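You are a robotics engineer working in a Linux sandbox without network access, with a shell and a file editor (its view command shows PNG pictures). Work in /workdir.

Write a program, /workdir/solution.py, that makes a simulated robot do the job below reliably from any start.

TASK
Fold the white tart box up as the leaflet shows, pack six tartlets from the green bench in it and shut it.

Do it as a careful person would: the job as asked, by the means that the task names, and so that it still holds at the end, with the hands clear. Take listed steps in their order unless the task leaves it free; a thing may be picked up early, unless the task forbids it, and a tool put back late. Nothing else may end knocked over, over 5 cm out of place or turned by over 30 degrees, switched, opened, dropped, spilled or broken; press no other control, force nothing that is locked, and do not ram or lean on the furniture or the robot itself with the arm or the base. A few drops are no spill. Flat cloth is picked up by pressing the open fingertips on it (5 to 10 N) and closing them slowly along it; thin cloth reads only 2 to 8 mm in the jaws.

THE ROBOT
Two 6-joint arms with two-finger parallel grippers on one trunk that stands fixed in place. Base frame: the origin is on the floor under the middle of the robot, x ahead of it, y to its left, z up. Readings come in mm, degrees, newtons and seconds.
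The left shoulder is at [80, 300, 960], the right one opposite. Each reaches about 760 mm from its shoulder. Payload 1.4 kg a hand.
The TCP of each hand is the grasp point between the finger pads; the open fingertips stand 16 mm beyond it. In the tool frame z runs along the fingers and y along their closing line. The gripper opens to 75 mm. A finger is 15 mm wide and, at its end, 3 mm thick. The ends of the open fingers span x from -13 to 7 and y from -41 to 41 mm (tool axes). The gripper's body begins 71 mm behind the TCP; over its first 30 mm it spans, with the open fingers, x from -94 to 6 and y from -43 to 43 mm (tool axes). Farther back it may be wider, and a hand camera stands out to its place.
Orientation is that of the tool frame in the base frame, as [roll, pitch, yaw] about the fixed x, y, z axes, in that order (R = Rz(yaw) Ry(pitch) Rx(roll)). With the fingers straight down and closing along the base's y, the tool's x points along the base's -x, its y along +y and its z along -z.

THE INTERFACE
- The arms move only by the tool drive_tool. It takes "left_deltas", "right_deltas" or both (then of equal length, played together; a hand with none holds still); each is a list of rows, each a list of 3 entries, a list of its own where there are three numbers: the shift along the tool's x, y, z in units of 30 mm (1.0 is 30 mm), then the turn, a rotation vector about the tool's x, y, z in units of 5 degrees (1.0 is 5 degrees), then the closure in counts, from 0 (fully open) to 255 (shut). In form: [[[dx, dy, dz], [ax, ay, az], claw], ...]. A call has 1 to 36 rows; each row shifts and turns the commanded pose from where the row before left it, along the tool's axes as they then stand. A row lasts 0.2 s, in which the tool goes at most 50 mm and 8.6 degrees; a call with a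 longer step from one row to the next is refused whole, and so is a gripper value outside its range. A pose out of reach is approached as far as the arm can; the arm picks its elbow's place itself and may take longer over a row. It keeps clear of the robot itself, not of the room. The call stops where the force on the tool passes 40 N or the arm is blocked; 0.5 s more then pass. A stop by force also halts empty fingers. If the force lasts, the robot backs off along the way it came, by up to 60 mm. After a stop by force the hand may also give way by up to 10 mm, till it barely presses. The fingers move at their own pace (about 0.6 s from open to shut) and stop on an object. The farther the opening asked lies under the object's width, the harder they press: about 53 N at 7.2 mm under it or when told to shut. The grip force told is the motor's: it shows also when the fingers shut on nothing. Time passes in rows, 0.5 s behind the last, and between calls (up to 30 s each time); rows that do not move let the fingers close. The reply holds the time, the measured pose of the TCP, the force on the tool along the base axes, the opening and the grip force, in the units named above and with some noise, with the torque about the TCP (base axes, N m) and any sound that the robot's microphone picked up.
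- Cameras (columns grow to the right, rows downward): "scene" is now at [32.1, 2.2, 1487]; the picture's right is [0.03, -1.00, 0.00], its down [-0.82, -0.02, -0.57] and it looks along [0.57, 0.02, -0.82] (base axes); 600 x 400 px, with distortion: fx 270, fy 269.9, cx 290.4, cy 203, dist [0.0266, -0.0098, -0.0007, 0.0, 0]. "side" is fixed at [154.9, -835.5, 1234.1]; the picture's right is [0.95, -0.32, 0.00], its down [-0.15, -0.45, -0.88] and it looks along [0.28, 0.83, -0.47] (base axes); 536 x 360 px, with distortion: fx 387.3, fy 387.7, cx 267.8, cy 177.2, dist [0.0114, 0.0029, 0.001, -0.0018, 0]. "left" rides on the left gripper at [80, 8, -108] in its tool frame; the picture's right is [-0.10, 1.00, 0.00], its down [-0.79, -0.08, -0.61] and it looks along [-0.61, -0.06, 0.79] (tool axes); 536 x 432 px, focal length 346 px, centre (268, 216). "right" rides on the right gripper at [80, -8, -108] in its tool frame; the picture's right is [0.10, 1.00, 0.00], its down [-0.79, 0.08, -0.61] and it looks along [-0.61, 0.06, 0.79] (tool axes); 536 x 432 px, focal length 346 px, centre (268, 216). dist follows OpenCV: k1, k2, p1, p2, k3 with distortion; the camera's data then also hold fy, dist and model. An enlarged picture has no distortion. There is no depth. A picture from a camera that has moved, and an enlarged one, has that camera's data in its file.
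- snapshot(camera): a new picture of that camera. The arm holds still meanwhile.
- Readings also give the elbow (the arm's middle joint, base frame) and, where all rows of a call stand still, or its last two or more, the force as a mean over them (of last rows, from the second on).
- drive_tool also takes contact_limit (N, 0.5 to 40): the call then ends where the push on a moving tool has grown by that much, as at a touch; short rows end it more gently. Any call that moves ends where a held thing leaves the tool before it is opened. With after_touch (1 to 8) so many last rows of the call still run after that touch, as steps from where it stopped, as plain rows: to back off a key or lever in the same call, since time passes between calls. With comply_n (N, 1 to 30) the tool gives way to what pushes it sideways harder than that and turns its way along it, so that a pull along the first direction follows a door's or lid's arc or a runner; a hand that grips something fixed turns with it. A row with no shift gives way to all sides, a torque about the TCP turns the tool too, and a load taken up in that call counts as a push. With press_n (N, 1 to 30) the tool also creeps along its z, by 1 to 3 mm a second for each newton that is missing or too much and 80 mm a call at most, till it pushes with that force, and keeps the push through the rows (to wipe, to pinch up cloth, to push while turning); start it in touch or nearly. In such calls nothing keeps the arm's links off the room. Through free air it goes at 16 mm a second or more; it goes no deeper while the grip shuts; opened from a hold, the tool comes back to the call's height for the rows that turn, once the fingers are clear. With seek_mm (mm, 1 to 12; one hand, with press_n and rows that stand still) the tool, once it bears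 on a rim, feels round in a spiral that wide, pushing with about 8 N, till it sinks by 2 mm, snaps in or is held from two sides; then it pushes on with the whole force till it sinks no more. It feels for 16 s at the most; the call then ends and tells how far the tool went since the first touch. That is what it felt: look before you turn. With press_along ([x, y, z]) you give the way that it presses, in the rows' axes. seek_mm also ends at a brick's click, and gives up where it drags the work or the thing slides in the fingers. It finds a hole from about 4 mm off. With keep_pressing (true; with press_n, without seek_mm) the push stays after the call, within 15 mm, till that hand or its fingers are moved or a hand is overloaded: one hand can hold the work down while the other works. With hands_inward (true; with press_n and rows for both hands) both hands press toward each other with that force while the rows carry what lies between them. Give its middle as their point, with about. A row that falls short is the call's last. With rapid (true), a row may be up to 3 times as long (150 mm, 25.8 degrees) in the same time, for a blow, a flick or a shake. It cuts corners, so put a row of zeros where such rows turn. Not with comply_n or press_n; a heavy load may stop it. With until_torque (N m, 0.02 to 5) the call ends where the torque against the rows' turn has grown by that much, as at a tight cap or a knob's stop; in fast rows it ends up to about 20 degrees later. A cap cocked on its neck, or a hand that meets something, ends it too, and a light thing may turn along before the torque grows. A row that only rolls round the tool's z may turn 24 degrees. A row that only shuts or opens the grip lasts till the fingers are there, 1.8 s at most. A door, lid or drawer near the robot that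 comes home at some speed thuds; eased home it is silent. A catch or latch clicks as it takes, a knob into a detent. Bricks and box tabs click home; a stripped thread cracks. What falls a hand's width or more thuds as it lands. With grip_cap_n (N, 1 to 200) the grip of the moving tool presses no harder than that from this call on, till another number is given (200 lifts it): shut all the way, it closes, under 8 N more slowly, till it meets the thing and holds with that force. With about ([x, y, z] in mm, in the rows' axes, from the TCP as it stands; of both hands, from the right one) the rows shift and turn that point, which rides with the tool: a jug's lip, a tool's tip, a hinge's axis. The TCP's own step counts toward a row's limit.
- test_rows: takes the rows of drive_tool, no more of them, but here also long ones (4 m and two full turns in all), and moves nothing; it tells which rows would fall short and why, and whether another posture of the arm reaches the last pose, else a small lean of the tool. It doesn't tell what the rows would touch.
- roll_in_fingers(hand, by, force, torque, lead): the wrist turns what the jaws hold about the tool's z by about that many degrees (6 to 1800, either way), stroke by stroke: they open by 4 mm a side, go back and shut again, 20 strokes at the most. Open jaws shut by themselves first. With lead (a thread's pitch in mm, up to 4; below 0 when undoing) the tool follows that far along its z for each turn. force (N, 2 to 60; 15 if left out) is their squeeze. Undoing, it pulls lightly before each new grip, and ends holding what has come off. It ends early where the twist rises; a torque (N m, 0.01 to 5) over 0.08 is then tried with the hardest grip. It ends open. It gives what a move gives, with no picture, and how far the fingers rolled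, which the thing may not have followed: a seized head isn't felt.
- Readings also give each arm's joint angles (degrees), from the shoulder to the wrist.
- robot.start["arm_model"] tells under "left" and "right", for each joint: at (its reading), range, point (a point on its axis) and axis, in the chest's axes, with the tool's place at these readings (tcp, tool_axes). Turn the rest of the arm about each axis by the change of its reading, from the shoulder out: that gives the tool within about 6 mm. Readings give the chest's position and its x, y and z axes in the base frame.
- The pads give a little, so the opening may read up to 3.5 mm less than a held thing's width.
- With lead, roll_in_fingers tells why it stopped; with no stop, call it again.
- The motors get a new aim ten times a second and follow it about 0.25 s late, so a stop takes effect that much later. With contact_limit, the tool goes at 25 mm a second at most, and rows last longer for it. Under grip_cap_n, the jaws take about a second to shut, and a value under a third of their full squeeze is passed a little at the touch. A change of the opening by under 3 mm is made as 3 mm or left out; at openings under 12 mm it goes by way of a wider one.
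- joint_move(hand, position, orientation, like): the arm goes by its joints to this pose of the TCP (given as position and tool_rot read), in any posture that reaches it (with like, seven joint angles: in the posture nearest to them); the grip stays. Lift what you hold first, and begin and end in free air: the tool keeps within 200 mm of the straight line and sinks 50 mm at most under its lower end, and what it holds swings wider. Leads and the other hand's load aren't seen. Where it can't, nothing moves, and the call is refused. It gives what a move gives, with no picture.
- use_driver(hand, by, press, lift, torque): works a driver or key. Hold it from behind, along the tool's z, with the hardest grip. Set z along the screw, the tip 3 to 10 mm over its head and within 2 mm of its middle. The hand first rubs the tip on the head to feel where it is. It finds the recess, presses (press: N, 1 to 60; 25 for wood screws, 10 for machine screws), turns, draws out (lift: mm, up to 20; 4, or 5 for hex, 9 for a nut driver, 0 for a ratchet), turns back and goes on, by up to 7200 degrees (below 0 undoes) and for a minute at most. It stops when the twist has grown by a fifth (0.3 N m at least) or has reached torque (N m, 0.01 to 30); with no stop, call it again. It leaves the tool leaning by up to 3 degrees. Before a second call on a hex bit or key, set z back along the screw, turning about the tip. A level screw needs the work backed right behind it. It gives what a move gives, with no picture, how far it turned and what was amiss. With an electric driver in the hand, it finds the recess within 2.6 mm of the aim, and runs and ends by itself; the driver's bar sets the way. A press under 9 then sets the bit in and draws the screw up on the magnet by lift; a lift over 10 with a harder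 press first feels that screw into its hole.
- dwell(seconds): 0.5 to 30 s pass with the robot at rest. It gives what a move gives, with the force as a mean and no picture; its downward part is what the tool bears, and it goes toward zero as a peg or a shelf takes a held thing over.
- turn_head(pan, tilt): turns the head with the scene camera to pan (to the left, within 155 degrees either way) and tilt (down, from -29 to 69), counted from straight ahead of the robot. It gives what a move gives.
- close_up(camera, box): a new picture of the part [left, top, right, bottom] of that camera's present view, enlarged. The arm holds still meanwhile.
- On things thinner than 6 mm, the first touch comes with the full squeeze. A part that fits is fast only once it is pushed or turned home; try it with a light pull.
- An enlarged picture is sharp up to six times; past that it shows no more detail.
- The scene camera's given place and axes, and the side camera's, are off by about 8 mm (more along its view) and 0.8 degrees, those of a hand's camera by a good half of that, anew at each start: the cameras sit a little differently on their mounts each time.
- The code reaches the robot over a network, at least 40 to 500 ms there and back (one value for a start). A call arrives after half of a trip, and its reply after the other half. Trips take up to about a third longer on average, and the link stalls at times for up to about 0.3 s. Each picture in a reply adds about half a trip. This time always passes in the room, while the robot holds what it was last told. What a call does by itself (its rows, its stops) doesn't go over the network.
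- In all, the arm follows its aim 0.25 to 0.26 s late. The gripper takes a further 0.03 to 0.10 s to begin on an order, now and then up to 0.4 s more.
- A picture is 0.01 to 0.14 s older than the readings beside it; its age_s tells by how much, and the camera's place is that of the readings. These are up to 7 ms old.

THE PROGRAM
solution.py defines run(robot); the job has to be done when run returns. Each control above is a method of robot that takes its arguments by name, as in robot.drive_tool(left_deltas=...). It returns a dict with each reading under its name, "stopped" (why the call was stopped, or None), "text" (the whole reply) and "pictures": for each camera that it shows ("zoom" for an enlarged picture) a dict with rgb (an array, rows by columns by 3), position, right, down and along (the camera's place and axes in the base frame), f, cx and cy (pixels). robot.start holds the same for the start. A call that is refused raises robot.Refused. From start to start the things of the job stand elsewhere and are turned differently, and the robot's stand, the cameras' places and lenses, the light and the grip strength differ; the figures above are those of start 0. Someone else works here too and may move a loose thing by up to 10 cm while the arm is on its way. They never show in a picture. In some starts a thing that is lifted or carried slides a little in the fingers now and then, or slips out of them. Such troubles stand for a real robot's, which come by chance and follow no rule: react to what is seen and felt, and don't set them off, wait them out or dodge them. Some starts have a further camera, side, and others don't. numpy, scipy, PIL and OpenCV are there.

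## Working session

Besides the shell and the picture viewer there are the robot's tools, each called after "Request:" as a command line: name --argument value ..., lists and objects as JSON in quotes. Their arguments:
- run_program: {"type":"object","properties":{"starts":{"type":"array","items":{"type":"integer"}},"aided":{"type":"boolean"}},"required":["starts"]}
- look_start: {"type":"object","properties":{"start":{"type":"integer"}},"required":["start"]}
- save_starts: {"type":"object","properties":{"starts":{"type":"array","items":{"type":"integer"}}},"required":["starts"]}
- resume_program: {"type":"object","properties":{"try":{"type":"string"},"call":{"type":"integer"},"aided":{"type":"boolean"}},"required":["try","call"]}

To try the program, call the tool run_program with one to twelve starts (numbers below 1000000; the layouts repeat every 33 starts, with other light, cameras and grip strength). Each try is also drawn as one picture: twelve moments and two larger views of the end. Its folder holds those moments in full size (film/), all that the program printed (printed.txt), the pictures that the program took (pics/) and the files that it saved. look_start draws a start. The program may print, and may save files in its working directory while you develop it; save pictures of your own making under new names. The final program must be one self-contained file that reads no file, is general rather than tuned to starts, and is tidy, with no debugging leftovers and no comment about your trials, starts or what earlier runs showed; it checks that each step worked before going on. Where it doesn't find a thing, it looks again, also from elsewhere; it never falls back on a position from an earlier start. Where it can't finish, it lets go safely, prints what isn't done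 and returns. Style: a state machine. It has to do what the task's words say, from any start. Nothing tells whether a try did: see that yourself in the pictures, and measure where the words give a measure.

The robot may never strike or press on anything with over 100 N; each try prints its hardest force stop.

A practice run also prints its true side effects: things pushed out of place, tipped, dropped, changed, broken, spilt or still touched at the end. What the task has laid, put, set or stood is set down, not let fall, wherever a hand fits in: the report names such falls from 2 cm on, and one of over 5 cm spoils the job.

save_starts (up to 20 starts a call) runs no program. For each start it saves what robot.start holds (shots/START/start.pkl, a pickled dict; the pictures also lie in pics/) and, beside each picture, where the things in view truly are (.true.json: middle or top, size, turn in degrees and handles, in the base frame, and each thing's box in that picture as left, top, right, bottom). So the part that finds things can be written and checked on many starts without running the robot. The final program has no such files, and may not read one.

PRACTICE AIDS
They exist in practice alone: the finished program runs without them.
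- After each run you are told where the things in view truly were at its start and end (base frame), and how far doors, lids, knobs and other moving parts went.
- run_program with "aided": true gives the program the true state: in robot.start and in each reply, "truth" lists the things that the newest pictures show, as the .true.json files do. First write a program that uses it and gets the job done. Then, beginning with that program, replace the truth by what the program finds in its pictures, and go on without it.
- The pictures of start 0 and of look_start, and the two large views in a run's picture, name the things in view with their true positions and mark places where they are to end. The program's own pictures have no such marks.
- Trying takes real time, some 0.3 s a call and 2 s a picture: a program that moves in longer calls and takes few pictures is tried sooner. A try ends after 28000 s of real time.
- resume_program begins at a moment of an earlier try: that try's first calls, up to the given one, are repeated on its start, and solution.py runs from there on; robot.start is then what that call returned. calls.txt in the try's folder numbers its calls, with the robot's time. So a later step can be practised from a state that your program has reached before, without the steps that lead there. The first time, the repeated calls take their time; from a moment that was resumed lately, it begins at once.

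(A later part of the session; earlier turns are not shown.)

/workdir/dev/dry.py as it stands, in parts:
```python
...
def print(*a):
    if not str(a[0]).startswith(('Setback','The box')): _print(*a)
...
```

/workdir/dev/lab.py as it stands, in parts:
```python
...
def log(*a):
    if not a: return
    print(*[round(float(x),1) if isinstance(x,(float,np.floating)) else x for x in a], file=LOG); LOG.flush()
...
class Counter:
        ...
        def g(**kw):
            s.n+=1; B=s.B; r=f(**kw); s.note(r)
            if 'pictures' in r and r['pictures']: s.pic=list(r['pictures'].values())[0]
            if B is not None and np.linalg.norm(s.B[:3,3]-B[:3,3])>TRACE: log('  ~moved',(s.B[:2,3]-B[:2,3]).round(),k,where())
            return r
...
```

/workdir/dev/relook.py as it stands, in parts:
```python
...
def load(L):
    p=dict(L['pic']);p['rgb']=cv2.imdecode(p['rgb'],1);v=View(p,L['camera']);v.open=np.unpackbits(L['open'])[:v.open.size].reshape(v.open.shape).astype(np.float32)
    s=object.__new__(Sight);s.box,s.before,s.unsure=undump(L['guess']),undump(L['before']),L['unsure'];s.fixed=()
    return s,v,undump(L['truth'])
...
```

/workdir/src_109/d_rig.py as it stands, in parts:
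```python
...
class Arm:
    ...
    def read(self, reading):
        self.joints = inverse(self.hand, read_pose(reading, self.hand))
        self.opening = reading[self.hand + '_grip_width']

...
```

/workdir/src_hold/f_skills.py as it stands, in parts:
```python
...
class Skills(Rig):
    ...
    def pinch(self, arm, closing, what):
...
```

Request:
run_program --starts '[101,102,104,105,107,108,109,110,111,112]' --aided true

```text
start 101: the program ran to its end; ended at 1306 s after 767 calls; force stops 0; side effects: tartlet broken; picture: runs/110_start101/film.png
truly, at the start (base frame, mm): white tart box middle [498.0, -97.0, 751.0], turned 155.0 degrees; tartlet middle [509.0, 169.0, 760.0], turned 8.0 degrees; white tart box inside top [498.0, -98.0, 753.0], turned 155.0 degrees; tartlet middle [633.0, 124.0, 760.0], turned 95.0 degrees; tartlet middle [434.0, 290.0, 760.0], turned -71.0 degrees; tartlet middle [429.0, 132.0, 760.0], turned -114.0 degrees; tartlet middle [674.0, 217.0, 760.0], turned 90.0 degrees; tartlet middle [524.0, 272.0, 760.0], turned 36.0 degrees; white tart box right back ear middle [338.0, -137.0, 751.0], turned to 0.0 degrees (shut 90.0, open 0.0); white tart box right side middle [382.0, -43.0, 751.0], turned to 0.0 degrees (shut 90.0, open 0.0); white tart box right lid wing middle [305.0, -234.0, 751.0], turned to 0.0 degrees (shut 90.0, open 0.0); white tart box right front ear middle [426.0, 52.0, 751.0], turned to -0.0 degrees (shut 90.0, open 0.0); white tart box back wall middle [455.0, -191.0, 751.0], turned to -0.0 degrees (shut 90.0, open 0.0); white tart box lid middle [413.0, -280.0, 751.0], turned to -0.0 degrees (shut 90.0, open 0.0); white tart box front wall middle [542.0, -3.0, 751.0], turned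 to -0.0 degrees (shut 90.0, open 0.0); white tart box wall top middle [554.0, 23.0, 751.0], turned to -0.0 degrees (shut 90.0, open 0.0)
truly, at the end (base frame, mm): white tart box middle [498.0, -97.0, 751.0], turned 155.0 degrees; tartlet middle [440.0, 369.0, 760.0], turned -73.0 degrees; white tart box inside top [498.0, -98.0, 753.0], turned 155.0 degrees; tartlet middle [450.0, 190.0, 760.0], turned -110.0 degrees; tartlet middle [459.0, 308.0, 760.0], turned 43.0 degrees; tartlet middle [607.0, 183.0, 760.0], turned 97.0 degrees; tartlet middle [493.0, 219.0, 760.0], turned 13.0 degrees; tartlet middle [668.0, 281.0, 760.0], turned 83.0 degrees; white tart box lid flap middle [374.0, -366.0, 751.0], turned to 0.0 degrees (shut 90.0, open 0.0); forked post middle [420.0, -680.0, 793.0], turned -90.0 degrees; white tart box right lid wing middle [305.0, -234.0, 751.0], turned to 0.0 degrees (shut 90.0, open 0.0); white tart box lid middle [413.0, -280.0, 751.0], turned to -0.0 degrees (shut 90.0, open 0.0); forked post middle [420.0, -750.0, 793.0], turned -90.0 degrees; white tart box left lid wing middle [519.0, -333.0, 751.0], turned to 0.0 degrees (shut 90.0, open 0.0); apple ring middle [523.0, -656.0, 760.0], turned -90.0 degrees; white tart box back wall middle [455.0, -191.0, 751.0], turned to -0.0 degrees (shut 90.0, open 0.0)
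truly, parts that move: white tart box right back ear turns from 90 (shut) to 0 (open) degrees: 0 at the start, 0 to 0 on the way, 0 at the end; white tart box right side turns from 90 (shut) to 0 (open) degrees: 0 at the start, 0 to 0 on the way, 0 at the end; white tart box right lid wing turns from 90 (shut) to 0 (open) degrees: 0 at the start, 0 to 0 on the way, 0 at the end; white tart box right front ear turns from 90 (shut) to 0 (open) degrees: -0 at the start, -0 to -0 on the way, -0 at the end; white tart box back wall turns from 90 (shut) to 0 (open) degrees: -0 at the start, -0 to -0 on the way, -0 at the end; white tart box lid turns from 90 (shut) to 0 (open) degrees: -0 at the start, -0 to -0 on the way, -0 at the end; white tart box front wall turns from 90 (shut) to 0 (open) degrees: -0 at the start, -0 to -0 on the way, -0 at the end; white tart box wall top turns from 90 (shut) to 0 (open) degrees: -0 at the start, -0 to -0 on the way, -0 at the end

start 102: the program ran to its end; ended at 1572 s after 917 calls; force stops 0; side effects: tartlet broken; picture: runs/110_start102/film.png
truly, at the start (base frame, mm): white tart box middle [481.0, -333.0, 751.0], turned 166.0 degrees; tartlet middle [402.0, -39.0, 760.0], turned -19.0 degrees; white tart box inside top [480.0, -335.0, 753.0], turned 166.0 degrees; tartlet middle [615.0, -25.0, 760.0], turned 70.0 degrees; tartlet middle [506.0, 59.0, 760.0], turned 91.0 degrees; tartlet middle [404.0, 90.0, 760.0], turned 53.0 degrees; tartlet middle [543.0, -107.0, 760.0], turned -107.0 degrees; tartlet middle [478.0, -26.0, 760.0], turned -9.0 degrees; white tart box right front ear middle [381.0, -201.0, 751.0], turned to -0.0 degrees (shut 90.0, open 0.0); white tart box right side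 middle [356.0, -303.0, 751.0], turned to 0.0 degrees (shut 90.0, open 0.0); white tart box right back ear middle [332.0, -403.0, 751.0], turned to 0.0 degrees (shut 90.0, open 0.0); white tart box front wall middle [505.0, -232.0, 751.0], turned to -0.0 degrees (shut 90.0, open 0.0); white tart box wall top middle [512.0, -205.0, 751.0], turned to -0.0 degrees (shut 90.0, open 0.0); white tart box inner wall middle [518.0, -179.0, 751.0], turned to -0.0 degrees (shut 90.0, open 0.0); blue cooling block middle [325.0, 645.0, 785.0], turned 0.0 degrees; white tart box back wall middle [456.0, -434.0, 751.0], turned to -0.0 degrees (shut 90.0, open 0.0)
truly, at the end (base frame, mm): white tart box middle [481.0, -337.0, 752.0], turned 166.0 degrees; tartlet middle [513.0, -124.0, 760.0], turned -106.0 degrees; white tart box inside top [480.0, -339.0, 753.0], turned 166.0 degrees; tartlet middle [460.0, -34.0, 760.0], turned -11.0 degrees; tartlet middle [635.0, -84.0, 760.0], turned 65.0 degrees; tartlet middle [403.0, 91.0, 760.0], turned 57.0 degrees; tartlet middle [410.0, -54.0, 760.0], turned -18.0 degrees; tartlet middle [512.0, 58.0, 760.0], turned 90.0 degrees; white tart box right lid wing middle [317.0, -509.0, 752.0], turned to 0.0 degrees (shut 90.0, open 0.0); white tart box right back ear middle [331.0, -407.0, 752.0], turned to 0.0 degrees (shut 90.0, open 0.0); blue cooling block middle [325.0, 645.0, 785.0], turned 0.0 degrees; white tart box lid middle [433.0, -534.0, 751.0], turned to 0.0 degrees (shut 90.0, open 0.0); white tart box right side middle [356.0, -307.0, 752.0], turned to -0.0 degrees (shut 90.0, open 0.0); white tart box lid flap middle [410.0, -625.0, 751.0], turned to 0.0 degrees (shut 90.0, open 0.0); white tart box back wall middle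 [456.0, -438.0, 751.0], turned to -0.0 degrees (shut 90.0, open 0.0); white tart box left lid wing middle [547.0, -565.0, 751.0], turned to 0.0 degrees (shut 90.0, open 0.0)
truly, parts that move: white tart box right front ear turns from 90 (shut) to 0 (open) degrees: -0 at the start, -0 to -0 on the way, 0 at the end; white tart box right side turns from 90 (shut) to 0 (open) degrees: 0 at the start, 0 to 0 on the way, -0 at the end; white tart box right back ear turns from 90 (shut) to 0 (open) degrees: 0 at the start, 0 to 0 on the way, 0 at the end; white tart box front wall turns from 90 (shut) to 0 (open) degrees: -0 at the start, -0 to -0 on the way, 0 at the end; white tart box wall top turns from 90 (shut) to 0 (open) degrees: -0 at the start, -0 to -0 on the way, -0 at the end; white tart box inner wall turns from 90 (shut) to 0 (open) degrees: -0 at the start, -0 to -0 on the way, -0 at the end; white tart box back wall turns from 90 (shut) to 0 (open) degrees: -0 at the start, -0 to -0 on the way, -0 at the end; white tart box right lid wing turns from 90 (shut) to 0 (open) degrees: 0 at the start, 0 to 0 on the way, 0 at the end

start 104: the program ran to its end; ended at 1184 s after 801 calls; force stops 0; side effects: tartlet broken; picture: runs/110_start104/film.png
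truly, at the start (base frame, mm): white tart box middle [403.0, -221.0, 751.0], turned -167.0 degrees; tartlet middle [299.0, 14.0, 760.0], turned -63.0 degrees; white tart box inside top [404.0, -222.0, 753.0], turned -167.0 degrees; tartlet middle [409.0, 150.0, 760.0], turned 35.0 degrees; tartlet middle [420.0, 21.0, 760.0], turned -13.0 degrees; tartlet middle [513.0, 25.0, 760.0], turned 80.0 degrees; tartlet middle [320.0, 112.0, 760.0], turned -67.0 degrees; tartlet middle [596.0, 35.0, 760.0], turned 140.0 degrees; white tart box right front ear middle [255.0, -146.0, 751.0], turned to -0.0 degrees (shut 90.0, open 0.0); white tart box right side middle [278.0, -249.0, 751.0], turned to 0.0 degrees (shut 90.0, open 0.0); white tart box front wall middle [381.0, -119.0, 751.0], turned to -0.0 degrees (shut 90.0, open 0.0); white tart box wall top middle [374.0, -92.0, 751.0], turned to -0.0 degrees (shut 90.0, open 0.0); white tart box inner wall middle [369.0, -65.0, 751.0], turned to -0.0 degrees (shut 90.0, open 0.0); white tart box right back ear middle [300.0, -349.0, 751.0], turned to 0.0 degrees (shut 90.0, open 0.0); white tart box back wall middle [426.0, -322.0, 751.0], turned to -0.0 degrees (shut 90.0, open 0.0); white tart box left front ear middle [506.0, -90.0, 751.0], turned to -0.0 degrees (shut 90.0, open 0.0)
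truly, at the end (base frame, mm): white tart box middle [403.0, -221.0, 751.0], turned -167.0 degrees; tartlet middle [619.0, 81.0, 760.0], turned 141.0 degrees; white tart box inside top [404.0, -222.0, 753.0], turned -167.0 degrees; tartlet middle [447.0, 62.0, 760.0], turned -9.0 degrees; tartlet middle [305.0, 12.0, 760.0], turned -60.0 degrees; tartlet middle [508.0, 35.0, 760.0], turned 91.0 degrees; tartlet middle [343.0, 114.0, 760.0], turned -66.0 degrees; tartlet middle [427.0, 171.0, 760.0], turned 37.0 degrees; white tart box right lid wing middle [333.0, -447.0, 751.0], turned to 0.0 degrees (shut 90.0, open 0.0); white tart box right back ear middle [300.0, -349.0, 751.0], turned to 0.0 degrees (shut 90.0, open 0.0); blue cooling block middle [275.0, 695.0, 785.0], turned 0.0 degrees; white tart box lid middle [447.0, -418.0, 751.0], turned to 0.0 degrees (shut 90.0, open 0.0); white tart box lid flap middle [468.0, -510.0, 751.0], turned to 0.0 degrees (shut 90.0, open 0.0); white tart box right side middle [278.0, -249.0, 751.0], turned to 0.0 degrees (shut 90.0, open 0.0); white tart box back wall middle [426.0, -322.0, 751.0], turned to -0.0 degrees (shut 90.0, open 0.0); white tart box left lid wing middle [564.0, -395.0, 751.0], turned to 0.0 degrees (shut 90.0, open 0.0)
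truly, parts that move: white tart box right front ear turns from 90 (shut) to 0 (open) degrees: -0 at the start, -0 to -0 on the way, -0 at the end; white tart box right side turns from 90 (shut) to 0 (open) degrees: 0 at the start, 0 to 0 on the way, 0 at the end; white tart box front wall turns from 90 (shut) to 0 (open) degrees: -0 at the start, -0 to -0 on the way, -0 at the end; white tart box wall top turns from 90 (shut) to 0 (open) degrees: -0 at the start, -0 to -0 on the way, -0 at the end; white tart box inner wall turns from 90 (shut) to 0 (open) degrees: -0 at the start, -0 to -0 on the way, -0 at the end; white tart box right back ear turns from 90 (shut) to 0 (open) degrees: 0 at the start, 0 to 0 on the way, 0 at the end; white tart box back wall turns from 90 (shut) to 0 (open) degrees: -0 at the start, -0 to -0 on the way, -0 at the end; white tart box left front ear turns from 90 (shut) to 0 (open) degrees: -0 at the start, -0 to -0 on the way, -0 at the end

start 105: the program ran to its end; ended at 1382 s after 814 calls; force stops 0; side effects: tartlet broken; tartlet broken; tartlet broken; tartlet broken; picture: runs/110_start105/film.png
truly, at the start (base frame, mm): white tart box middle [472.0, -89.0, 751.0], turned -171.0 degrees; tartlet middle [462.0, 275.0, 760.0], turned 12.0 degrees; white tart box inside top [472.0, -91.0, 753.0], turned -171.0 degrees; tartlet middle [560.0, 267.0, 760.0], turned 112.0 degrees; tartlet middle [615.0, 168.0, 760.0], turned 75.0 degrees; tartlet middle [357.0, 287.0, 760.0], turned -39.0 degrees; tartlet middle [474.0, 149.0, 760.0], turned -3.0 degrees; tartlet middle [373.0, 141.0, 760.0], turned -82.0 degrees; white tart box right front ear middle [328.0, -6.0, 751.0], turned to -0.0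 degrees (shut 90.0, open 0.0); white tart box right side middle [345.0, -110.0, 751.0], turned to 0.0 degrees (shut 90.0, open 0.0); white tart box front wall middle [455.0, 13.0, 751.0], turned to -0.0 degrees (shut 90.0, open 0.0); white tart box wall top middle [451.0, 41.0, 751.0], turned to -0.0 degrees (shut 90.0, open 0.0); white tart box right back ear middle [362.0, -212.0, 751.0], turned to 0.0 degrees (shut 90.0, open 0.0); white tart box inner wall middle [447.0, 68.0, 751.0], turned to -0.0 degrees (shut 90.0, open 0.0); blue cooling block middle [325.0, 845.0, 785.0], turned 0.0 degrees; white tart box back wall middle [489.0, -192.0, 751.0], turned to -0.0 degrees (shut 90.0, open 0.0)
truly, at the end (base frame, mm): white tart box middle [472.0, -89.0, 751.0], turned -171.0 degrees; tartlet middle [599.0, 226.0, 757.0], turned 95.0 degrees; white tart box inside top [472.0, -91.0, 753.0], turned -171.0 degrees; tartlet middle [437.0, 336.0, 760.0], turned -9.0 degrees; tartlet middle [486.0, 189.0, 760.0], turned -1.0 degrees; tartlet middle [505.0, 241.0, 760.0], turned 81.0 degrees; tartlet middle [392.0, 150.0, 760.0], turned -81.0 degrees; tartlet middle [372.0, 278.0, 760.0], turned -34.0 degrees; forked post middle [370.0, -680.0, 793.0], turned -90.0 degrees; white tart box right lid wing middle [388.0, -311.0, 751.0], turned to 0.0 degrees (shut 90.0, open 0.0); forked post middle [370.0, -750.0, 793.0], turned -90.0 degrees; apple ring middle [473.0, -656.0, 760.0], turned -90.0 degrees; white tart box lid flap middle [519.0, -382.0, 751.0], turned to 0.0 degrees (shut 90.0, open 0.0); white tart box right back ear middle [362.0, -212.0, 751.0], turned to 0.0 degrees (shut 90.0, open 0.0); white tart box lid middle [504.0, -289.0, 751.0], turned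 to 0.0 degrees (shut 90.0, open 0.0); apple ring middle [473.0, -744.0, 760.0], turned -90.0 degrees
truly, parts that move: white tart box right front ear turns from 90 (shut) to 0 (open) degrees: -0 at the start, -0 to -0 on the way, -0 at the end; white tart box right side turns from 90 (shut) to 0 (open) degrees: 0 at the start, 0 to 0 on the way, 0 at the end; white tart box front wall turns from 90 (shut) to 0 (open) degrees: -0 at the start, -0 to -0 on the way, -0 at the end; white tart box wall top turns from 90 (shut) to 0 (open) degrees: -0 at the start, -0 to -0 on the way, -0 at the end; white tart box right back ear turns from 90 (shut) to 0 (open) degrees: 0 at the start, 0 to 0 on the way, 0 at the end; white tart box inner wall turns from 90 (shut) to 0 (open) degrees: -0 at the start, -0 to -0 on the way, -0 at the end; white tart box back wall turns from 90 (shut) to 0 (open) degrees: -0 at the start, -0 to -0 on the way, -0 at the end; white tart box left side turns from 90 (shut) to 0 (open) degrees: 0 at the start, 0 to 0 on the way, 0 at the end

start 107: the program ran to its end; ended at 1294 s after 786 calls; force stops 0; side effects: tartlet broken; picture: runs/110_start107/film.png
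truly, at the start (base frame, mm): white tart box middle [431.0, -85.0, 751.0], turned -175.0 degrees; tartlet middle [410.0, 164.0, 760.0], turned -93.0 degrees; white tart box inside top [432.0, -87.0, 753.0], turned -175.0 degrees; tartlet middle [369.0, 243.0, 760.0], turned -29.0 degrees; tartlet middle [496.0, 162.0, 760.0], turned -4.0 degrees; tartlet middle [609.0, 134.0, 760.0], turned 52.0 degrees; tartlet middle [622.0, 251.0, 760.0], turned 101.0 degrees; tartlet middle [453.0, 249.0, 760.0], turned 42.0 degrees; white tart box right front ear middle [294.0, 8.0, 751.0], turned to -0.0 degrees (shut 90.0, open 0.0); white tart box right side middle [303.0, -96.0, 751.0], turned to 0.0 degrees (shut 90.0, open 0.0); white tart box front wall middle [422.0, 18.0, 751.0], turned to -0.0 degrees (shut 90.0, open 0.0); white tart box wall top middle [420.0, 46.0, 751.0], turned to -0.0 degrees (shut 90.0, open 0.0); white tart box right back ear middle [312.0, -199.0, 751.0], turned to 0.0 degrees (shut 90.0, open 0.0); white tart box inner wall middle [417.0, 73.0, 751.0], turned to -0.0 degrees (shut 90.0, open 0.0); white tart box back wall middle [441.0, -188.0, 751.0], turned to -0.0 degrees (shut 90.0, open 0.0); white tart box right lid wing middle [332.0, -300.0, 751.0], turned to 0.0 degrees (shut 90.0, open 0.0)
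truly, at the end (base frame, mm): white tart box middle [431.0, -85.0, 751.0], turned -175.0 degrees; tartlet middle [599.0, 176.0, 760.0], turned 48.0 degrees; white tart box inside top [432.0, -87.0, 753.0], turned -175.0 degrees; tartlet middle [420.0, 195.0, 760.0], turned -94.0 degrees; tartlet middle [463.0, 291.0, 760.0], turned 36.0 degrees; tartlet middle [496.0, 197.0, 760.0], turned 4.0 degrees; tartlet middle [590.0, 290.0, 760.0], turned 108.0 degrees; tartlet middle [385.0, 244.0, 760.0], turned -27.0 degrees; forked post middle [370.0, -680.0, 793.0], turned -90.0 degrees; white tart box right lid wing middle [332.0, -300.0, 751.0], turned to 0.0 degrees (shut 90.0, open 0.0); white tart box lid flap middle [457.0, -380.0, 751.0], turned to 0.0 degrees (shut 90.0, open 0.0); forked post middle [370.0, -750.0, 793.0], turned -90.0 degrees; apple ring middle [473.0, -656.0, 760.0], turned -90.0 degrees; white tart box lid middle [449.0, -287.0, 751.0], turned to 0.0 degrees (shut 90.0, open 0.0); white tart box right back ear middle [312.0, -199.0, 751.0], turned to 0.0 degrees (shut 90.0, open 0.0); apple ring middle [473.0, -744.0, 760.0], turned -90.0 degrees
truly, parts that move: white tart box right front ear turns from 90 (shut) to 0 (open) degrees: -0 at the start, -0 to -0 on the way, -0 at the end; white tart box right side turns from 90 (shut) to 0 (open) degrees: 0 at the start, 0 to 0 on the way, 0 at the end; white tart box front wall turns from 90 (shut) to 0 (open) degrees: -0 at the start, -0 to -0 on the way, -0 at the end; white tart box wall top turns from 90 (shut) to 0 (open) degrees: -0 at the start, -0 to -0 on the way, -0 at the end; white tart box right back ear turns from 90 (shut) to 0 (open) degrees: 0 at the start, 0 to 0 on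 the way, 0 at the end; white tart box inner wall turns from 90 (shut) to 0 (open) degrees: -0 at the start, -0 to -0 on the way, -0 at the end; white tart box back wall turns from 90 (shut) to 0 (open) degrees: -0 at the start, -0 to -0 on the way, -0 at the end; white tart box right lid wing turns from 90 (shut) to 0 (open) degrees: 0 at the start, 0 to 0 on the way, 0 at the end

start 108: the program ran to its end; ended at 1135 s after 780 calls; force stops 0; side effects: tartlet broken; picture: runs/110_start108/film.png
truly, at the start (base frame, mm): white tart box middle [452.0, -283.0, 751.0], turned -173.0 degrees; tartlet middle [382.0, 63.0, 760.0], turned -44.0 degrees; white tart box inside top [452.0, -285.0, 753.0], turned -173.0 degrees; tartlet middle [598.0, -58.0, 760.0], turned 65.0 degrees; tartlet middle [479.0, -25.0, 760.0], turned 4.0 degrees; tartlet middle [388.0, -32.0, 760.0], turned -104.0 degrees; tartlet middle [485.0, 54.0, 760.0], turned 42.0 degrees; tartlet middle [569.0, 34.0, 760.0], turned 137.0 degrees; white tart box right front ear middle [312.0, -194.0, 751.0], turned to -0.0 degrees (shut 90.0, open 0.0); white tart box right side middle [324.0, -298.0, 751.0], turned to 0.0 degrees (shut 90.0, open 0.0); white tart box wall top middle [437.0, -152.0, 751.0], turned to -0.0 degrees (shut 90.0, open 0.0); white tart box inner wall middle [434.0, -125.0, 751.0], turned to -0.0 degrees (shut 90.0, open 0.0); white tart box front wall middle [440.0, -180.0, 751.0], turned to -0.0 degrees (shut 90.0, open 0.0); blue cooling block middle [325.0, 645.0, 785.0], turned 0.0 degrees; white tart box right back ear middle [336.0, -401.0, 751.0], turned to 0.0 degrees (shut 90.0, open 0.0); white tart box left front ear middle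 [568.0, -164.0, 751.0], turned to -0.0 degrees (shut 90.0, open 0.0)
truly, at the end (base frame, mm): white tart box middle [452.0, -283.0, 751.0], turned -173.0 degrees; tartlet middle [587.0, 100.0, 760.0], turned 129.0 degrees; white tart box inside top [452.0, -285.0, 753.0], turned -173.0 degrees; tartlet middle [600.0, -97.0, 760.0], turned 71.0 degrees; tartlet middle [448.0, 88.0, 760.0], turned 39.0 degrees; tartlet middle [382.0, -27.0, 760.0], turned -98.0 degrees; tartlet middle [389.0, 61.0, 760.0], turned -43.0 degrees; tartlet middle [476.0, -17.0, 760.0], turned -10.0 degrees; white tart box right lid wing middle [358.0, -501.0, 751.0], turned to 0.0 degrees (shut 90.0, open 0.0); white tart box right back ear middle [336.0, -401.0, 751.0], turned to 0.0 degrees (shut 90.0, open 0.0); blue cooling block middle [325.0, 645.0, 785.0], turned 0.0 degrees; white tart box right side middle [324.0, -298.0, 751.0], turned to 0.0 degrees (shut 90.0, open 0.0); white tart box lid middle [475.0, -484.0, 751.0], turned to 0.0 degrees (shut 90.0, open 0.0); white tart box back wall middle [464.0, -386.0, 751.0], turned to -0.0 degrees (shut 90.0, open 0.0); white tart box lid flap middle [486.0, -578.0, 751.0], turned to 0.0 degrees (shut 90.0, open 0.0); white tart box right front ear middle [312.0, -194.0, 751.0], turned to -0.0 degrees (shut 90.0, open 0.0)
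truly, parts that move: white tart box right front ear turns from 90 (shut) to 0 (open) degrees: -0 at the start, -0 to -0 on the way, -0 at the end; white tart box right side turns from 90 (shut) to 0 (open) degrees: 0 at the start, 0 to 0 on the way, 0 at the end; white tart box wall top turns from 90 (shut) to 0 (open) degrees: -0 at the start, -0 to -0 on the way, -0 at the end; white tart box inner wall turns from 90 (shut) to 0 (open) degrees: -0 at the start, -0 to -0 on the way, -0 at the end; white tart box front wall turns from 90 (shut) to 0 (open) degrees: -0 at the start, -0 to -0 on the way, -0 at the end; white tart box right back ear turns from 90 (shut) to 0 (open) degrees: 0 at the start, 0 to 0 on the way, 0 at the end; white tart box left front ear turns from 90 (shut) to 0 (open) degrees: -0 at the start, -0 to -0 on the way, -0 at the end; white tart box back wall turns from 90 (shut) to 0 (open) degrees: -0 at the start, -0 to -0 on the way, -0 at the end

start 109: the program ran to its end; ended at 1307 s after 788 calls; force stops 0; side effects: none; picture: runs/110_start109/film.png
truly, at the start (base frame, mm): white tart box middle [375.0, -112.0, 751.0], turned -169.0 degrees; tartlet middle [541.0, 260.0, 760.0], turned 131.0 degrees; white tart box inside top [376.0, -114.0, 753.0], turned -169.0 degrees; tartlet middle [318.0, 173.0, 760.0], turned -93.0 degrees; tartlet middle [553.0, 175.0, 760.0], turned 94.0 degrees; tartlet middle [387.0, 250.0, 760.0], turned 16.0 degrees; tartlet middle [390.0, 175.0, 760.0], turned -10.0 degrees; tartlet middle [304.0, 290.0, 760.0], turned -63.0 degrees; white tart box right front ear middle [230.0, -33.0, 751.0], turned to -0.0 degrees (shut 90.0, open 0.0); white tart box front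 wall middle [356.0, -10.0, 751.0], turned to -0.0 degrees (shut 90.0, open 0.0); white tart box wall top middle [351.0, 17.0, 751.0], turned to -0.0 degrees (shut 90.0, open 0.0); white tart box inner wall middle [346.0, 44.0, 751.0], turned to -0.0 degrees (shut 90.0, open 0.0); white tart box right side middle [249.0, -136.0, 751.0], turned to 0.0 degrees (shut 90.0, open 0.0); white tart box left front ear middle [482.0, 15.0, 751.0], turned to -0.0 degrees (shut 90.0, open 0.0); white tart box right back ear middle [269.0, -237.0, 751.0], turned to 0.0 degrees (shut 90.0, open 0.0); white tart box back wall middle [395.0, -214.0, 751.0], turned to -0.0 degrees (shut 90.0, open 0.0)
truly, at the end (base frame, mm): white tart box middle [375.0, -112.0, 751.0], turned -169.0 degrees; tartlet middle [494.0, 310.0, 760.0], turned 128.0 degrees; white tart box inside top [376.0, -114.0, 753.0], turned -169.0 degrees; tartlet middle [334.0, 196.0, 760.0], turned -91.0 degrees; tartlet middle [542.0, 186.0, 760.0], turned 90.0 degrees; tartlet middle [403.0, 265.0, 760.0], turned 14.0 degrees; tartlet middle [405.0, 187.0, 760.0], turned -10.0 degrees; tartlet middle [326.0, 302.0, 760.0], turned -66.0 degrees; forked post middle [270.0, -680.0, 793.0], turned -90.0 degrees; white tart box right lid wing middle [298.0, -336.0, 751.0], turned to 0.0 degrees (shut 90.0, open 0.0); apple ring middle [373.0, -656.0, 760.0], turned -90.0 degrees; white tart box lid flap middle [431.0, -403.0, 751.0], turned to 0.0 degrees (shut 90.0, open 0.0); forked post middle [270.0, -750.0, 793.0], turned -90.0 degrees; white tart box lid middle [413.0, -311.0, 751.0], turned to 0.0 degrees (shut 90.0, open 0.0); white tart box right back ear middle [269.0, -237.0, 751.0], turned to 0.0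 degrees (shut 90.0, open 0.0); apple ring middle [462.0, -656.0, 760.0], turned -90.0 degrees
truly, parts that move: white tart box right front ear turns from 90 (shut) to 0 (open) degrees: -0 at the start, -0 to -0 on the way, -0 at the end; white tart box front wall turns from 90 (shut) to 0 (open) degrees: -0 at the start, -0 to -0 on the way, -0 at the end; white tart box wall top turns from 90 (shut) to 0 (open) degrees: -0 at the start, -0 to -0 on the way, -0 at the end; white tart box inner wall turns from 90 (shut) to 0 (open) degrees: -0 at the start, -0 to -0 on the way, -0 at the end; white tart box right side turns from 90 (shut) to 0 (open) degrees: 0 at the start, 0 to 0 on the way, 0 at the end; white tart box left front ear turns from 90 (shut) to 0 (open) degrees: -0 at the start, -0 to -0 on the way, -0 at the end; white tart box right back ear turns from 90 (shut) to 0 (open) degrees: 0 at the start, 0 to 0 on the way, 0 at the end; white tart box back wall turns from 90 (shut) to 0 (open) degrees: -0 at the start, -0 to -0 on the way, -0 at the end

start 110: the program ran to its end; ended at 1174 s after 775 calls; force stops 0; side effects: tartlet broken; picture: runs/110_start110/film.png
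truly, at the start (base frame, mm): white tart box middle [450.0, -313.0, 751.0], turned -172.0 degrees; tartlet middle [486.0, -63.0, 760.0], turned 9.0 degrees; white tart box inside top [450.0, -315.0, 753.0], turned -172.0 degrees; tartlet middle [562.0, 69.0, 760.0], turned 85.0 degrees; tartlet middle [466.0, 38.0, 760.0], turned 14.0 degrees; tartlet middle [371.0, 61.0, 760.0], turned -33.0 degrees; tartlet middle [584.0, -56.0, 760.0], turned 99.0 degrees; tartlet middle [402.0, -58.0, 760.0], turned -98.0 degrees; white tart box right front ear middle [308.0, -227.0, 751.0], turned to -0.0 degrees (shut 90.0, open 0.0); white tart box right side middle [322.0, -331.0, 751.0], turned to 0.0 degrees (shut 90.0, open 0.0); white tart box front wall middle [435.0, -210.0, 751.0], turned to -0.0 degrees (shut 90.0, open 0.0); white tart box wall top middle [432.0, -183.0, 751.0], turned to -0.0 degrees (shut 90.0, open 0.0); white tart box inner wall middle [428.0, -156.0, 751.0], turned to -0.0 degrees (shut 90.0, open 0.0); white tart box right back ear middle [337.0, -433.0, 751.0], turned to 0.0 degrees (shut 90.0, open 0.0); blue cooling block middle [325.0, 645.0, 785.0], turned 0.0 degrees; white tart box back wall middle [464.0, -416.0, 751.0], turned to -0.0 degrees (shut 90.0, open 0.0)
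truly, at the end (base frame, mm): white tart box middle [450.0, -313.0, 751.0], turned -172.0 degrees; tartlet middle [598.0, -92.0, 760.0], turned 98.0 degrees; white tart box inside top [450.0, -315.0, 753.0], turned -172.0 degrees; tartlet middle [459.0, 69.0, 760.0], turned 18.0 degrees; tartlet middle [407.0, -63.0, 760.0], turned -97.0 degrees; tartlet middle [379.0, 36.0, 760.0], turned -36.0 degrees; tartlet middle [483.0, -82.0, 760.0], turned 2.0 degrees; tartlet middle [558.0, 97.0, 760.0], turned 86.0 degrees; white tart box right back ear middle [337.0, -433.0, 751.0], turned to 0.0 degrees (shut 90.0, open 0.0); white tart box right lid wing middle [361.0, -533.0, 751.0], turned to 0.0 degrees (shut 90.0, open 0.0); blue cooling block middle [325.0, 645.0, 785.0], turned 0.0 degrees; white tart box right side middle [322.0, -331.0, 751.0], turned to 0.0 degrees (shut 90.0, open 0.0); white tart box back wall middle [464.0, -416.0, 751.0], turned to -0.0 degrees (shut 90.0, open 0.0); white tart box lid middle [478.0, -514.0, 751.0], turned to 0.0 degrees (shut 90.0, open 0.0); white tart box lid flap middle [491.0, -607.0, 751.0], turned to 0.0 degrees (shut 90.0, open 0.0); white tart box right front ear middle [308.0, -227.0, 751.0], turned to -0.0 degrees (shut 90.0, open 0.0)
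truly, parts that move: white tart box right front ear turns from 90 (shut) to 0 (open) degrees: -0 at the start, -0 to -0 on the way, -0 at the end; white tart box right side turns from 90 (shut) to 0 (open) degrees: 0 at the start, 0 to 0 on the way, 0 at the end; white tart box front wall turns from 90 (shut) to 0 (open) degrees: -0 at the start, -0 to -0 on the way, -0 at the end; white tart box wall top turns from 90 (shut) to 0 (open) degrees: -0 at the start, -0 to -0 on the way, -0 at the end; white tart box inner wall turns from 90 (shut) to 0 (open) degrees: -0 at the start, -0 to -0 on the way, -0 at the end; white tart box right back ear turns from 90 (shut) to 0 (open) degrees: 0 at the start, 0 to 0 on the way, 0 at the end; white tart box back wall turns from 90 (shut) to 0 (open) degrees: -0 at the start, -0 to -0 on the way, -0 at the end; white tart box left front ear turns from 90 (shut) to 0 (open) degrees: -0 at the start, -0 to -0 on the way, -0 at the end

start 111: the program ran to its end; ended at 1321 s after 788 calls; force stops 0; side effects: tartlet broken; picture: runs/110_start111/film.png
truly, at the start (base frame, mm): white tart box middle [403.0, -213.0, 751.0], turned -173.0 degrees; tartlet middle [432.0, 67.0, 760.0], turned -5.0 degrees; white tart box inside top [404.0, -214.0, 753.0], turned -173.0 degrees; tartlet middle [360.0, 149.0, 760.0], turned -22.0 degrees; tartlet middle [605.0, 158.0, 760.0], turned 108.0 degrees; tartlet middle [358.0, 46.0, 760.0], turned -66.0 degrees; tartlet middle [440.0, 155.0, 760.0], turned 30.0 degrees; tartlet middle [531.0, 3.0, 760.0], turned 43.0 degrees; white tart box right front ear middle [262.0, -125.0, 751.0], turned to -0.0 degrees (shut 90.0, open 0.0); white tart box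 front wall middle [390.0, -110.0, 751.0], turned to -0.0 degrees (shut 90.0, open 0.0); white tart box right side middle [276.0, -229.0, 751.0], turned to 0.0 degrees (shut 90.0, open 0.0); white tart box wall top middle [386.0, -82.0, 751.0], turned to -0.0 degrees (shut 90.0, open 0.0); white tart box inner wall middle [383.0, -55.0, 751.0], turned to -0.0 degrees (shut 90.0, open 0.0); white tart box right back ear middle [289.0, -332.0, 751.0], turned to 0.0 degrees (shut 90.0, open 0.0); white tart box back wall middle [417.0, -316.0, 751.0], turned to -0.0 degrees (shut 90.0, open 0.0); white tart box left front ear middle [517.0, -92.0, 751.0], turned to -0.0 degrees (shut 90.0, open 0.0)
truly, at the end (base frame, mm): white tart box middle [405.0, -228.0, 751.0], turned -176.0 degrees; tartlet middle [532.0, -62.0, 760.0], turned 38.0 degrees; white tart box inside top [405.0, -230.0, 753.0], turned -176.0 degrees; tartlet middle [440.0, 208.0, 760.0], turned 28.0 degrees; tartlet middle [600.0, 211.0, 760.0], turned 115.0 degrees; tartlet middle [434.0, 119.0, 760.0], turned -11.0 degrees; tartlet middle [369.0, 24.0, 760.0], turned -64.0 degrees; tartlet middle [377.0, 150.0, 760.0], turned -24.0 degrees; white tart box right lid wing middle [302.0, -442.0, 752.0], turned to 0.0 degrees (shut 90.0, open 0.0); white tart box right back ear middle [284.0, -341.0, 752.0], turned to 0.0 degrees (shut 90.0, open 0.0); white tart box lid middle [420.0, -430.0, 751.0], turned to -0.0 degrees (shut 90.0, open 0.0); white tart box lid flap middle [427.0, -524.0, 751.0], turned to 0.0 degrees (shut 90.0, open 0.0); white tart box back wall middle [413.0, -332.0, 751.0], turned to -0.0 degrees (shut 90.0, open 0.0); blue cooling block middle [275.0, 745.0, 785.0], turned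 0.0 degrees; white tart box right side middle [277.0, -238.0, 751.0], turned to -0.0 degrees (shut 90.0, open 0.0); forked post middle [320.0, -780.0, 793.0], turned -90.0 degrees
truly, parts that move: white tart box right front ear turns from 90 (shut) to 0 (open) degrees: -0 at the start, -0 to -0 on the way, 0 at the end; white tart box front wall turns from 90 (shut) to 0 (open) degrees: -0 at the start, -0 to -0 on the way, -0 at the end; white tart box right side turns from 90 (shut) to 0 (open) degrees: 0 at the start, 0 to 0 on the way, -0 at the end; white tart box wall top turns from 90 (shut) to 0 (open) degrees: -0 at the start, -0 to -0 on the way, 0 at the end; white tart box inner wall turns from 90 (shut) to 0 (open) degrees: -0 at the start, -0 to -0 on the way, 0 at the end; white tart box right back ear turns from 90 (shut) to 0 (open) degrees: 0 at the start, 0 to 0 on the way, 0 at the end; white tart box back wall turns from 90 (shut) to 0 (open) degrees: -0 at the start, -0 to -0 on the way, -0 at the end; white tart box left front ear turns from 90 (shut) to 0 (open) degrees: -0 at the start, -0 to 0.1 on the way, -0 at the end

start 112: the program ran to its end; ended at 1194 s after 793 calls; force stops 0; side effects: tartlet broken; tartlet broken; picture: runs/110_start112/film.png
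truly, at the start (base frame, mm): white tart box middle [480.0, -104.0, 751.0], turned 168.0 degrees; tartlet middle [590.0, 126.0, 760.0], turned 77.0 degrees; white tart box inside top [479.0, -105.0, 753.0], turned 168.0 degrees; tartlet middle [697.0, 173.0, 760.0], turned 84.0 degrees; tartlet middle [487.0, 215.0, 760.0], turned 31.0 degrees; tartlet middle [401.0, 248.0, 760.0], turned -76.0 degrees; tartlet middle [341.0, 103.0, 760.0], turned -89.0 degrees; tartlet middle [490.0, 125.0, 760.0], turned -10.0 degrees; white tart box right side middle [354.0, -76.0, 751.0], turned to 0.0 degrees (shut 90.0, open 0.0); white tart box right back ear middle [332.0, -177.0, 751.0], turned to 0.0 degrees (shut 90.0, open 0.0); white tart box right front ear middle [377.0, 27.0, 751.0], turned to -0.0 degrees (shut 90.0, open 0.0); white tart box right lid wing middle [320.0, -279.0, 751.0], turned to 0.0 degrees (shut 90.0, open 0.0); white tart box inner wall middle [514.0, 52.0, 751.0], turned to -0.0 degrees (shut 90.0, open 0.0); white tart box front wall middle [502.0, -2.0, 751.0], turned to -0.0 degrees (shut 90.0, open 0.0); white tart box back wall middle [457.0, -205.0, 751.0], turned to -0.0 degrees (shut 90.0, open 0.0); white tart box wall top middle [508.0, 25.0, 751.0], turned to -0.0 degrees (shut 90.0, open 0.0)
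truly, at the end (base frame, mm): white tart box middle [480.0, -104.0, 751.0], turned 168.0 degrees; tartlet middle [578.0, 173.0, 760.0], turned 77.0 degrees; white tart box inside top [479.0, -105.0, 753.0], turned 168.0 degrees; tartlet middle [463.0, 251.0, 760.0], turned 36.0 degrees; tartlet middle [679.0, 207.0, 760.0], turned 80.0 degrees; tartlet middle [400.0, 252.0, 760.0], turned -79.0 degrees; tartlet middle [357.0, 118.0, 760.0], turned -83.0 degrees; tartlet middle [495.0, 133.0, 760.0], turned -11.0 degrees; white tart box lid flap middle [416.0, -393.0, 751.0], turned to 0.0 degrees (shut 90.0, open 0.0); white tart box right lid wing middle [320.0, -279.0, 751.0], turned to 0.0 degrees (shut 90.0, open 0.0); forked post middle [370.0, -730.0, 793.0], turned -90.0 degrees; white tart box lid middle [436.0, -301.0, 751.0], turned to 0.0 degrees (shut 90.0, open 0.0); blue cooling block middle [325.0, 795.0, 785.0], turned 0.0 degrees; apple ring middle [473.0, -706.0, 760.0], turned -90.0 degrees; forked post middle [370.0, -800.0, 793.0], turned -90.0 degrees; white tart box right back ear middle [332.0, -177.0, 751.0], turned to 0.0 degrees (shut 90.0, open 0.0)
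truly, parts that move: white tart box right side turns from 90 (shut) to 0 (open) degrees: 0 at the start, 0 to 0 on the way, 0 at the end; white tart box right back ear turns from 90 (shut) to 0 (open) degrees: 0 at the start, 0 to 0 on the way, 0 at the end; white tart box right front ear turns from 90 (shut) to 0 (open) degrees: -0 at the start, -0 to -0 on the way, -0 at the end; white tart box right lid wing turns from 90 (shut) to 0 (open) degrees: 0 at the start, 0 to 0 on the way, 0 at the end; white tart box inner wall turns from 90 (shut) to 0 (open) degrees: -0 at the start, -0 to -0 on the way, -0 at the end; white tart box front wall turns from 90 (shut) to 0 (open) degrees: -0 at the start, -0 to -0 on the way, -0 at the end; white tart box back wall turns from 90 (shut) to 0 (open) degrees: -0 at the start, -0 to -0 on the way, -0 at the end; white tart box wall top turns from 90 (shut) to 0 (open) degrees: -0 at the start, -0 to -0 on the way, -0 at the end
```

```bash
cd /workdir && python3 - <<'E'
import pickle,glob,numpy as np
np.set_printoptions(precision=1,suppress=True,linewidth=200)
al=[]
for d in sorted(glob.glob('runs/110_*')):
    o=np.array(pickle.load(open(d+'/pinch.pkl','rb')));al.append(o)
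    w=o[:,[2,4,6]];g=o[:,[3,5,7]]
    print(d,len(o),'w',np.percentile(w,[0,5,50,95,100]),'g',np.percentile(g,[0,5,50,95,100]),'unheld',(o[:,9]<o[:,8]-5).sum(), open(d+'/log.txt').read().count('setback'))
    for r in o[(w.min(1)<40)|(g.max(1)>5.5)]: print('     ',r)
E
```

```text
runs/110_start101 90 w [37.  40.7 42.9 46.2 47. ] g [ 0.5  0.9  2.7  4.3 25.1] unheld 0 0
      [ 3.   3.  37.  25.1 41.4  0.7 41.8  1.2  2.5  1. ]
runs/110_start102 90 w [39.8 41.2 42.4 44.  47.4] g [0.3 1.2 2.7 4.  4.6] unheld 1 0
      [ 1.  12.  39.8  2.4 39.8  1.9 39.8  1.3  9.1  8. ]
runs/110_start104 90 w [40.6 41.  42.3 46.  46.7] g [ 0.4  1.1  2.8  4.1 21.7] unheld 2 0
      [ 1.   6.  46.2  1.8 46.2  2.3 43.6 21.7 11.8  9. ]
runs/110_start105 90 w [39.3 40.  41.5 43.9 46.2] g [0.  0.2 2.1 4.  4.5] unheld 3 0
      [ 3.   5.  39.8  1.1 39.8  0.9 39.8  1.1  9.5  7. ]
      [ 3.  14.  39.8  0.6 39.8  0.9 39.8  1.   9.8  8. ]
      [ 5.   5.  40.   2.4 40.   2.  39.8  1.9  9.6  6. ]
      [ 5.   6.  39.8  1.7 39.8  2.1 39.8  0.8  9.   6. ]
      [ 5.  10.  42.2  0.  39.3  0.1 41.8  0.1  7.2  0. ]
runs/110_start107 90 w [40.5 41.3 42.5 46.5 47.5] g [ 0.5  1.2  3.3  4.6 15.9] unheld 0 0
      [ 4.   1.  40.5  5.5 40.5  5.7 40.5  5.4  8.8  8. ]
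      [ 5.   9.  46.5  2.1 46.5  0.7 45.  15.9 10.   9. ]
runs/110_start108 90 w [40.  41.2 42.5 45.9 47.1] g [ 0.2  1.1  2.3  3.4 14.6] unheld 1 0
      [ 1.   9.  47.1  0.8 43.7 14.6 43.1  1.1 13.9  5. ]
runs/110_start109 90 w [41.1 41.6 42.1 46.3 46.8] g [0.6 1.3 3.5 4.5 4.8] unheld 0 0
runs/110_start110 90 w [40.4 41.  42.5 46.1 46.9] g [0.3 1.  2.3 3.4 3.9] unheld 0 0
runs/110_start111 90 w [39.7 40.3 42.3 46.2 46.7] g [0.3 0.9 2.2 3.3 4.5] unheld 0 0
      [ 3.   3.  39.8  1.9 39.8  1.9 39.8  1.6  4.8  2. ]
      [ 3.   5.  39.8  1.4 39.8  1.6 39.8  1.1  5.7  3. ]
      [ 3.   7.  39.8  2.  39.8  1.7 39.8  1.9  7.9  7. ]
      [ 3.  12.  39.8  1.7 39.7  0.7 39.7  1.3  6.1  3. ]
runs/110_start112 90 w [39.8 40.  42.1 46.2 47.1] g [ 0.   0.5  2.1  3.4 11.2] unheld 1 0
      [ 0.  12.  43.4 11.2 40.   4.2 40.   4.  10.1  7. ]
      [ 1.   4.  39.8  0.8 39.8  0.6 39.8  0.8 10.3  8. ]
      [ 1.   5.  39.8  0.8 39.8  1.4 39.8  0.9 13.   9. ]
      [ 1.  14.  39.8  1.  39.8  1.  39.8  1.5  5.3  2. ]
```

```bash
cd /workdir && python3 - <<'E'
import pickle,glob,numpy as np
np.set_printoptions(precision=1,suppress=True,linewidth=220)
from collections import Counter
C=Counter();last=[];allp=[]
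for d in sorted(glob.glob('runs/109_*')):
    o=pickle.load(open(d+'/pinch.pkl','rb'))
    for n,i,pr,fin in o:
        C[len(pr)]+=1; last.append((*pr[-1],*fin)); allp+=[(k==len(pr)-1,*p) for k,p in enumerate(pr)]
        if fin[3]<fin[2]-4 and fin[2]>4: print(d[-3:],n,i,' | '.join(f'{A} s{st} {t:.1f} w{w} g{g}' for A,st,t,w,g in pr[-2:]),np.array(fin))
print(C)
a=np.array(allp)
for A in 46.6,45.9,45.2,44.5,43.8:
    b=a[a[:,1]==A]
    print(A,len(b),'stops',(b[:,2]>0).sum(),'w-A',np.percentile(b[:,4]-A,[0,1,5,25,50,75,95,99,100]),'g',np.percentile(b[:,5],[5,25,50,75,95,100]),'t',np.percentile(b[:,3],[5,50,95,100]))
L=np.array(last);print('final w-A',np.percentile(L[:,5]-L[:,3],[0,5,25,50,75,95,100]),'g',np.percentile(L[:,6],[0,5,25,50,75,95,100]))
b=a[a[:,2]>0];print(Counter(b[:,2]));print(b[:25])
E
```

```text
102 2 4 44.5 s0 2.0 w44.0 g0.4 | 43.8 s0 2.0 w45.0 g0.1 [44.5  0.6  5.1  0. ]
104 4 3 46.6 s4 1.8 w46.2 g1.0 [45.6  1.   7.5  3. ]
104 5 10 46.6 s0 1.6 w47.1 g1.4 [47.   0.1  4.3  0. ]
107 4 5 46.6 s0 2.2 w47.8 g0.0 | 45.9 s0 1.4 w45.0 g1.9 [45.   1.8  7.3  0. ]
111 0 10 45.9 s0 2.4 w45.6 g0.4 | 45.2 s0 1.4 w43.4 g1.1 [43.   1.   5.5  0. ]
111 0 13 44.5 s0 1.9 w44.2 g0.5 | 43.8 s0 2.1 w43.4 g9.4 [44.2  0.7  8.2  0. ]
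111 1 6 46.6 s4 2.4 w46.7 g0.5 | 45.9 s3 1.6 w45.0 g3.4 [44.2  8.8 11.8  0. ]
111 5 6 45.9 s0 1.9 w45.8 g0.3 | 45.2 s0 2.0 w45.1 g2.1 [45.3  2.4  7.3  0. ]
Counter({1: 316, 2: 147, 3: 58, 4: 30, 5: 22})
46.6 573 stops 261 w-A [-7.9 -2.  -1.6 -1.2 -0.2  0.   0.5  1.2  1.2] g [ 0.   0.2  0.8  1.3  1.9 12. ] t [1.6 2.3 2.6 6.3]
45.9 257 stops 86 w-A [-2.2 -2.1 -1.9 -0.4 -0.2  0.   0.4  0.9  1.2] g [0.  0.3 0.8 1.2 2.  3.4] t [1.3 1.8 2.4 2.9]
45.2 110 stops 29 w-A [-8.5 -1.8 -1.6 -0.4 -0.2  0.1  0.9  1.3  1.3] g [ 0.   0.2  0.7  1.1  2.2 14.3] t [1.4 1.9 2.4 3.5]
44.5 52 stops 13 w-A [-1.8 -1.8 -1.8 -0.9 -0.2  0.   0.5  1.1  1.2] g [0.  0.4 0.9 1.3 1.8 2.2] t [1.4 1.9 2.3 2.5]
43.8 22 stops 6 w-A [-2.  -1.9 -1.7 -0.3 -0.3 -0.1  0.4  1.   1.2] g [0.1 0.1 0.9 1.1 1.4 9.4] t [1.4 1.9 2.3 6.2]
final w-A [-2.4 -0.3  0.   0.   0.   0.   0.8] g [ 0.   0.3  0.7  1.1  1.5  2.1 10. ]
Counter({np.float64(4.0): 261, np.float64(3.0): 134})
[[ 1.  46.6  4.   2.8 46.3  0.7]
 [ 1.  46.6  4.   2.7 46.4  1. ]
 [ 1.  46.6  4.   2.5 46.5  1.4]
 [ 0.  46.6  4.   2.4 47.   0.1]
 [ 0.  45.9  3.   2.2 45.6  0.5]
 [ 1.  45.9  3.   2.2 44.2  1.4]
 [ 1.  44.5  3.   2.1 43.2  1.1]
 [ 0.  46.6  4.   2.6 46.3  0.5]
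 [ 0.  45.2  3.   2.2 44.9  0.2]
 [ 1.  44.5  3.   1.7 43.3  0.9]
 [ 0.  45.9  3.   2.2 45.6  0.6]
 [ 1.  45.2  3.   1.6 43.8  1.2]
 [ 0.  45.9  3.   2.2 45.6  0.3]
 [ 1.  45.9  3.   2.6 45.6  0.7]
 [ 1.  46.6  4.   2.4 44.9  1.9]
 [ 1.  46.6  4.   2.7 45.6  1.2]
 [ 1.  46.6  4.   2.5 45.1  1.3]
 [ 1.  46.6  4.   2.8 46.4  1.1]
 [ 1.  46.6  4.   2.7 46.5  0.7]
 [ 1.  46.6  4.   2.6 46.4  0.8]
 [ 1.  45.9  3.   2.3 45.6  1.3]
 [ 0.  45.9  3.   1.6 46.   0.5]
 [ 1.  45.2  3.   1.7 44.1  1. ]
 [ 1.  46.6  4.   2.7 46.5  0.8]
 [ 1.  45.9  3.   2.3 45.6  1.3]]
```

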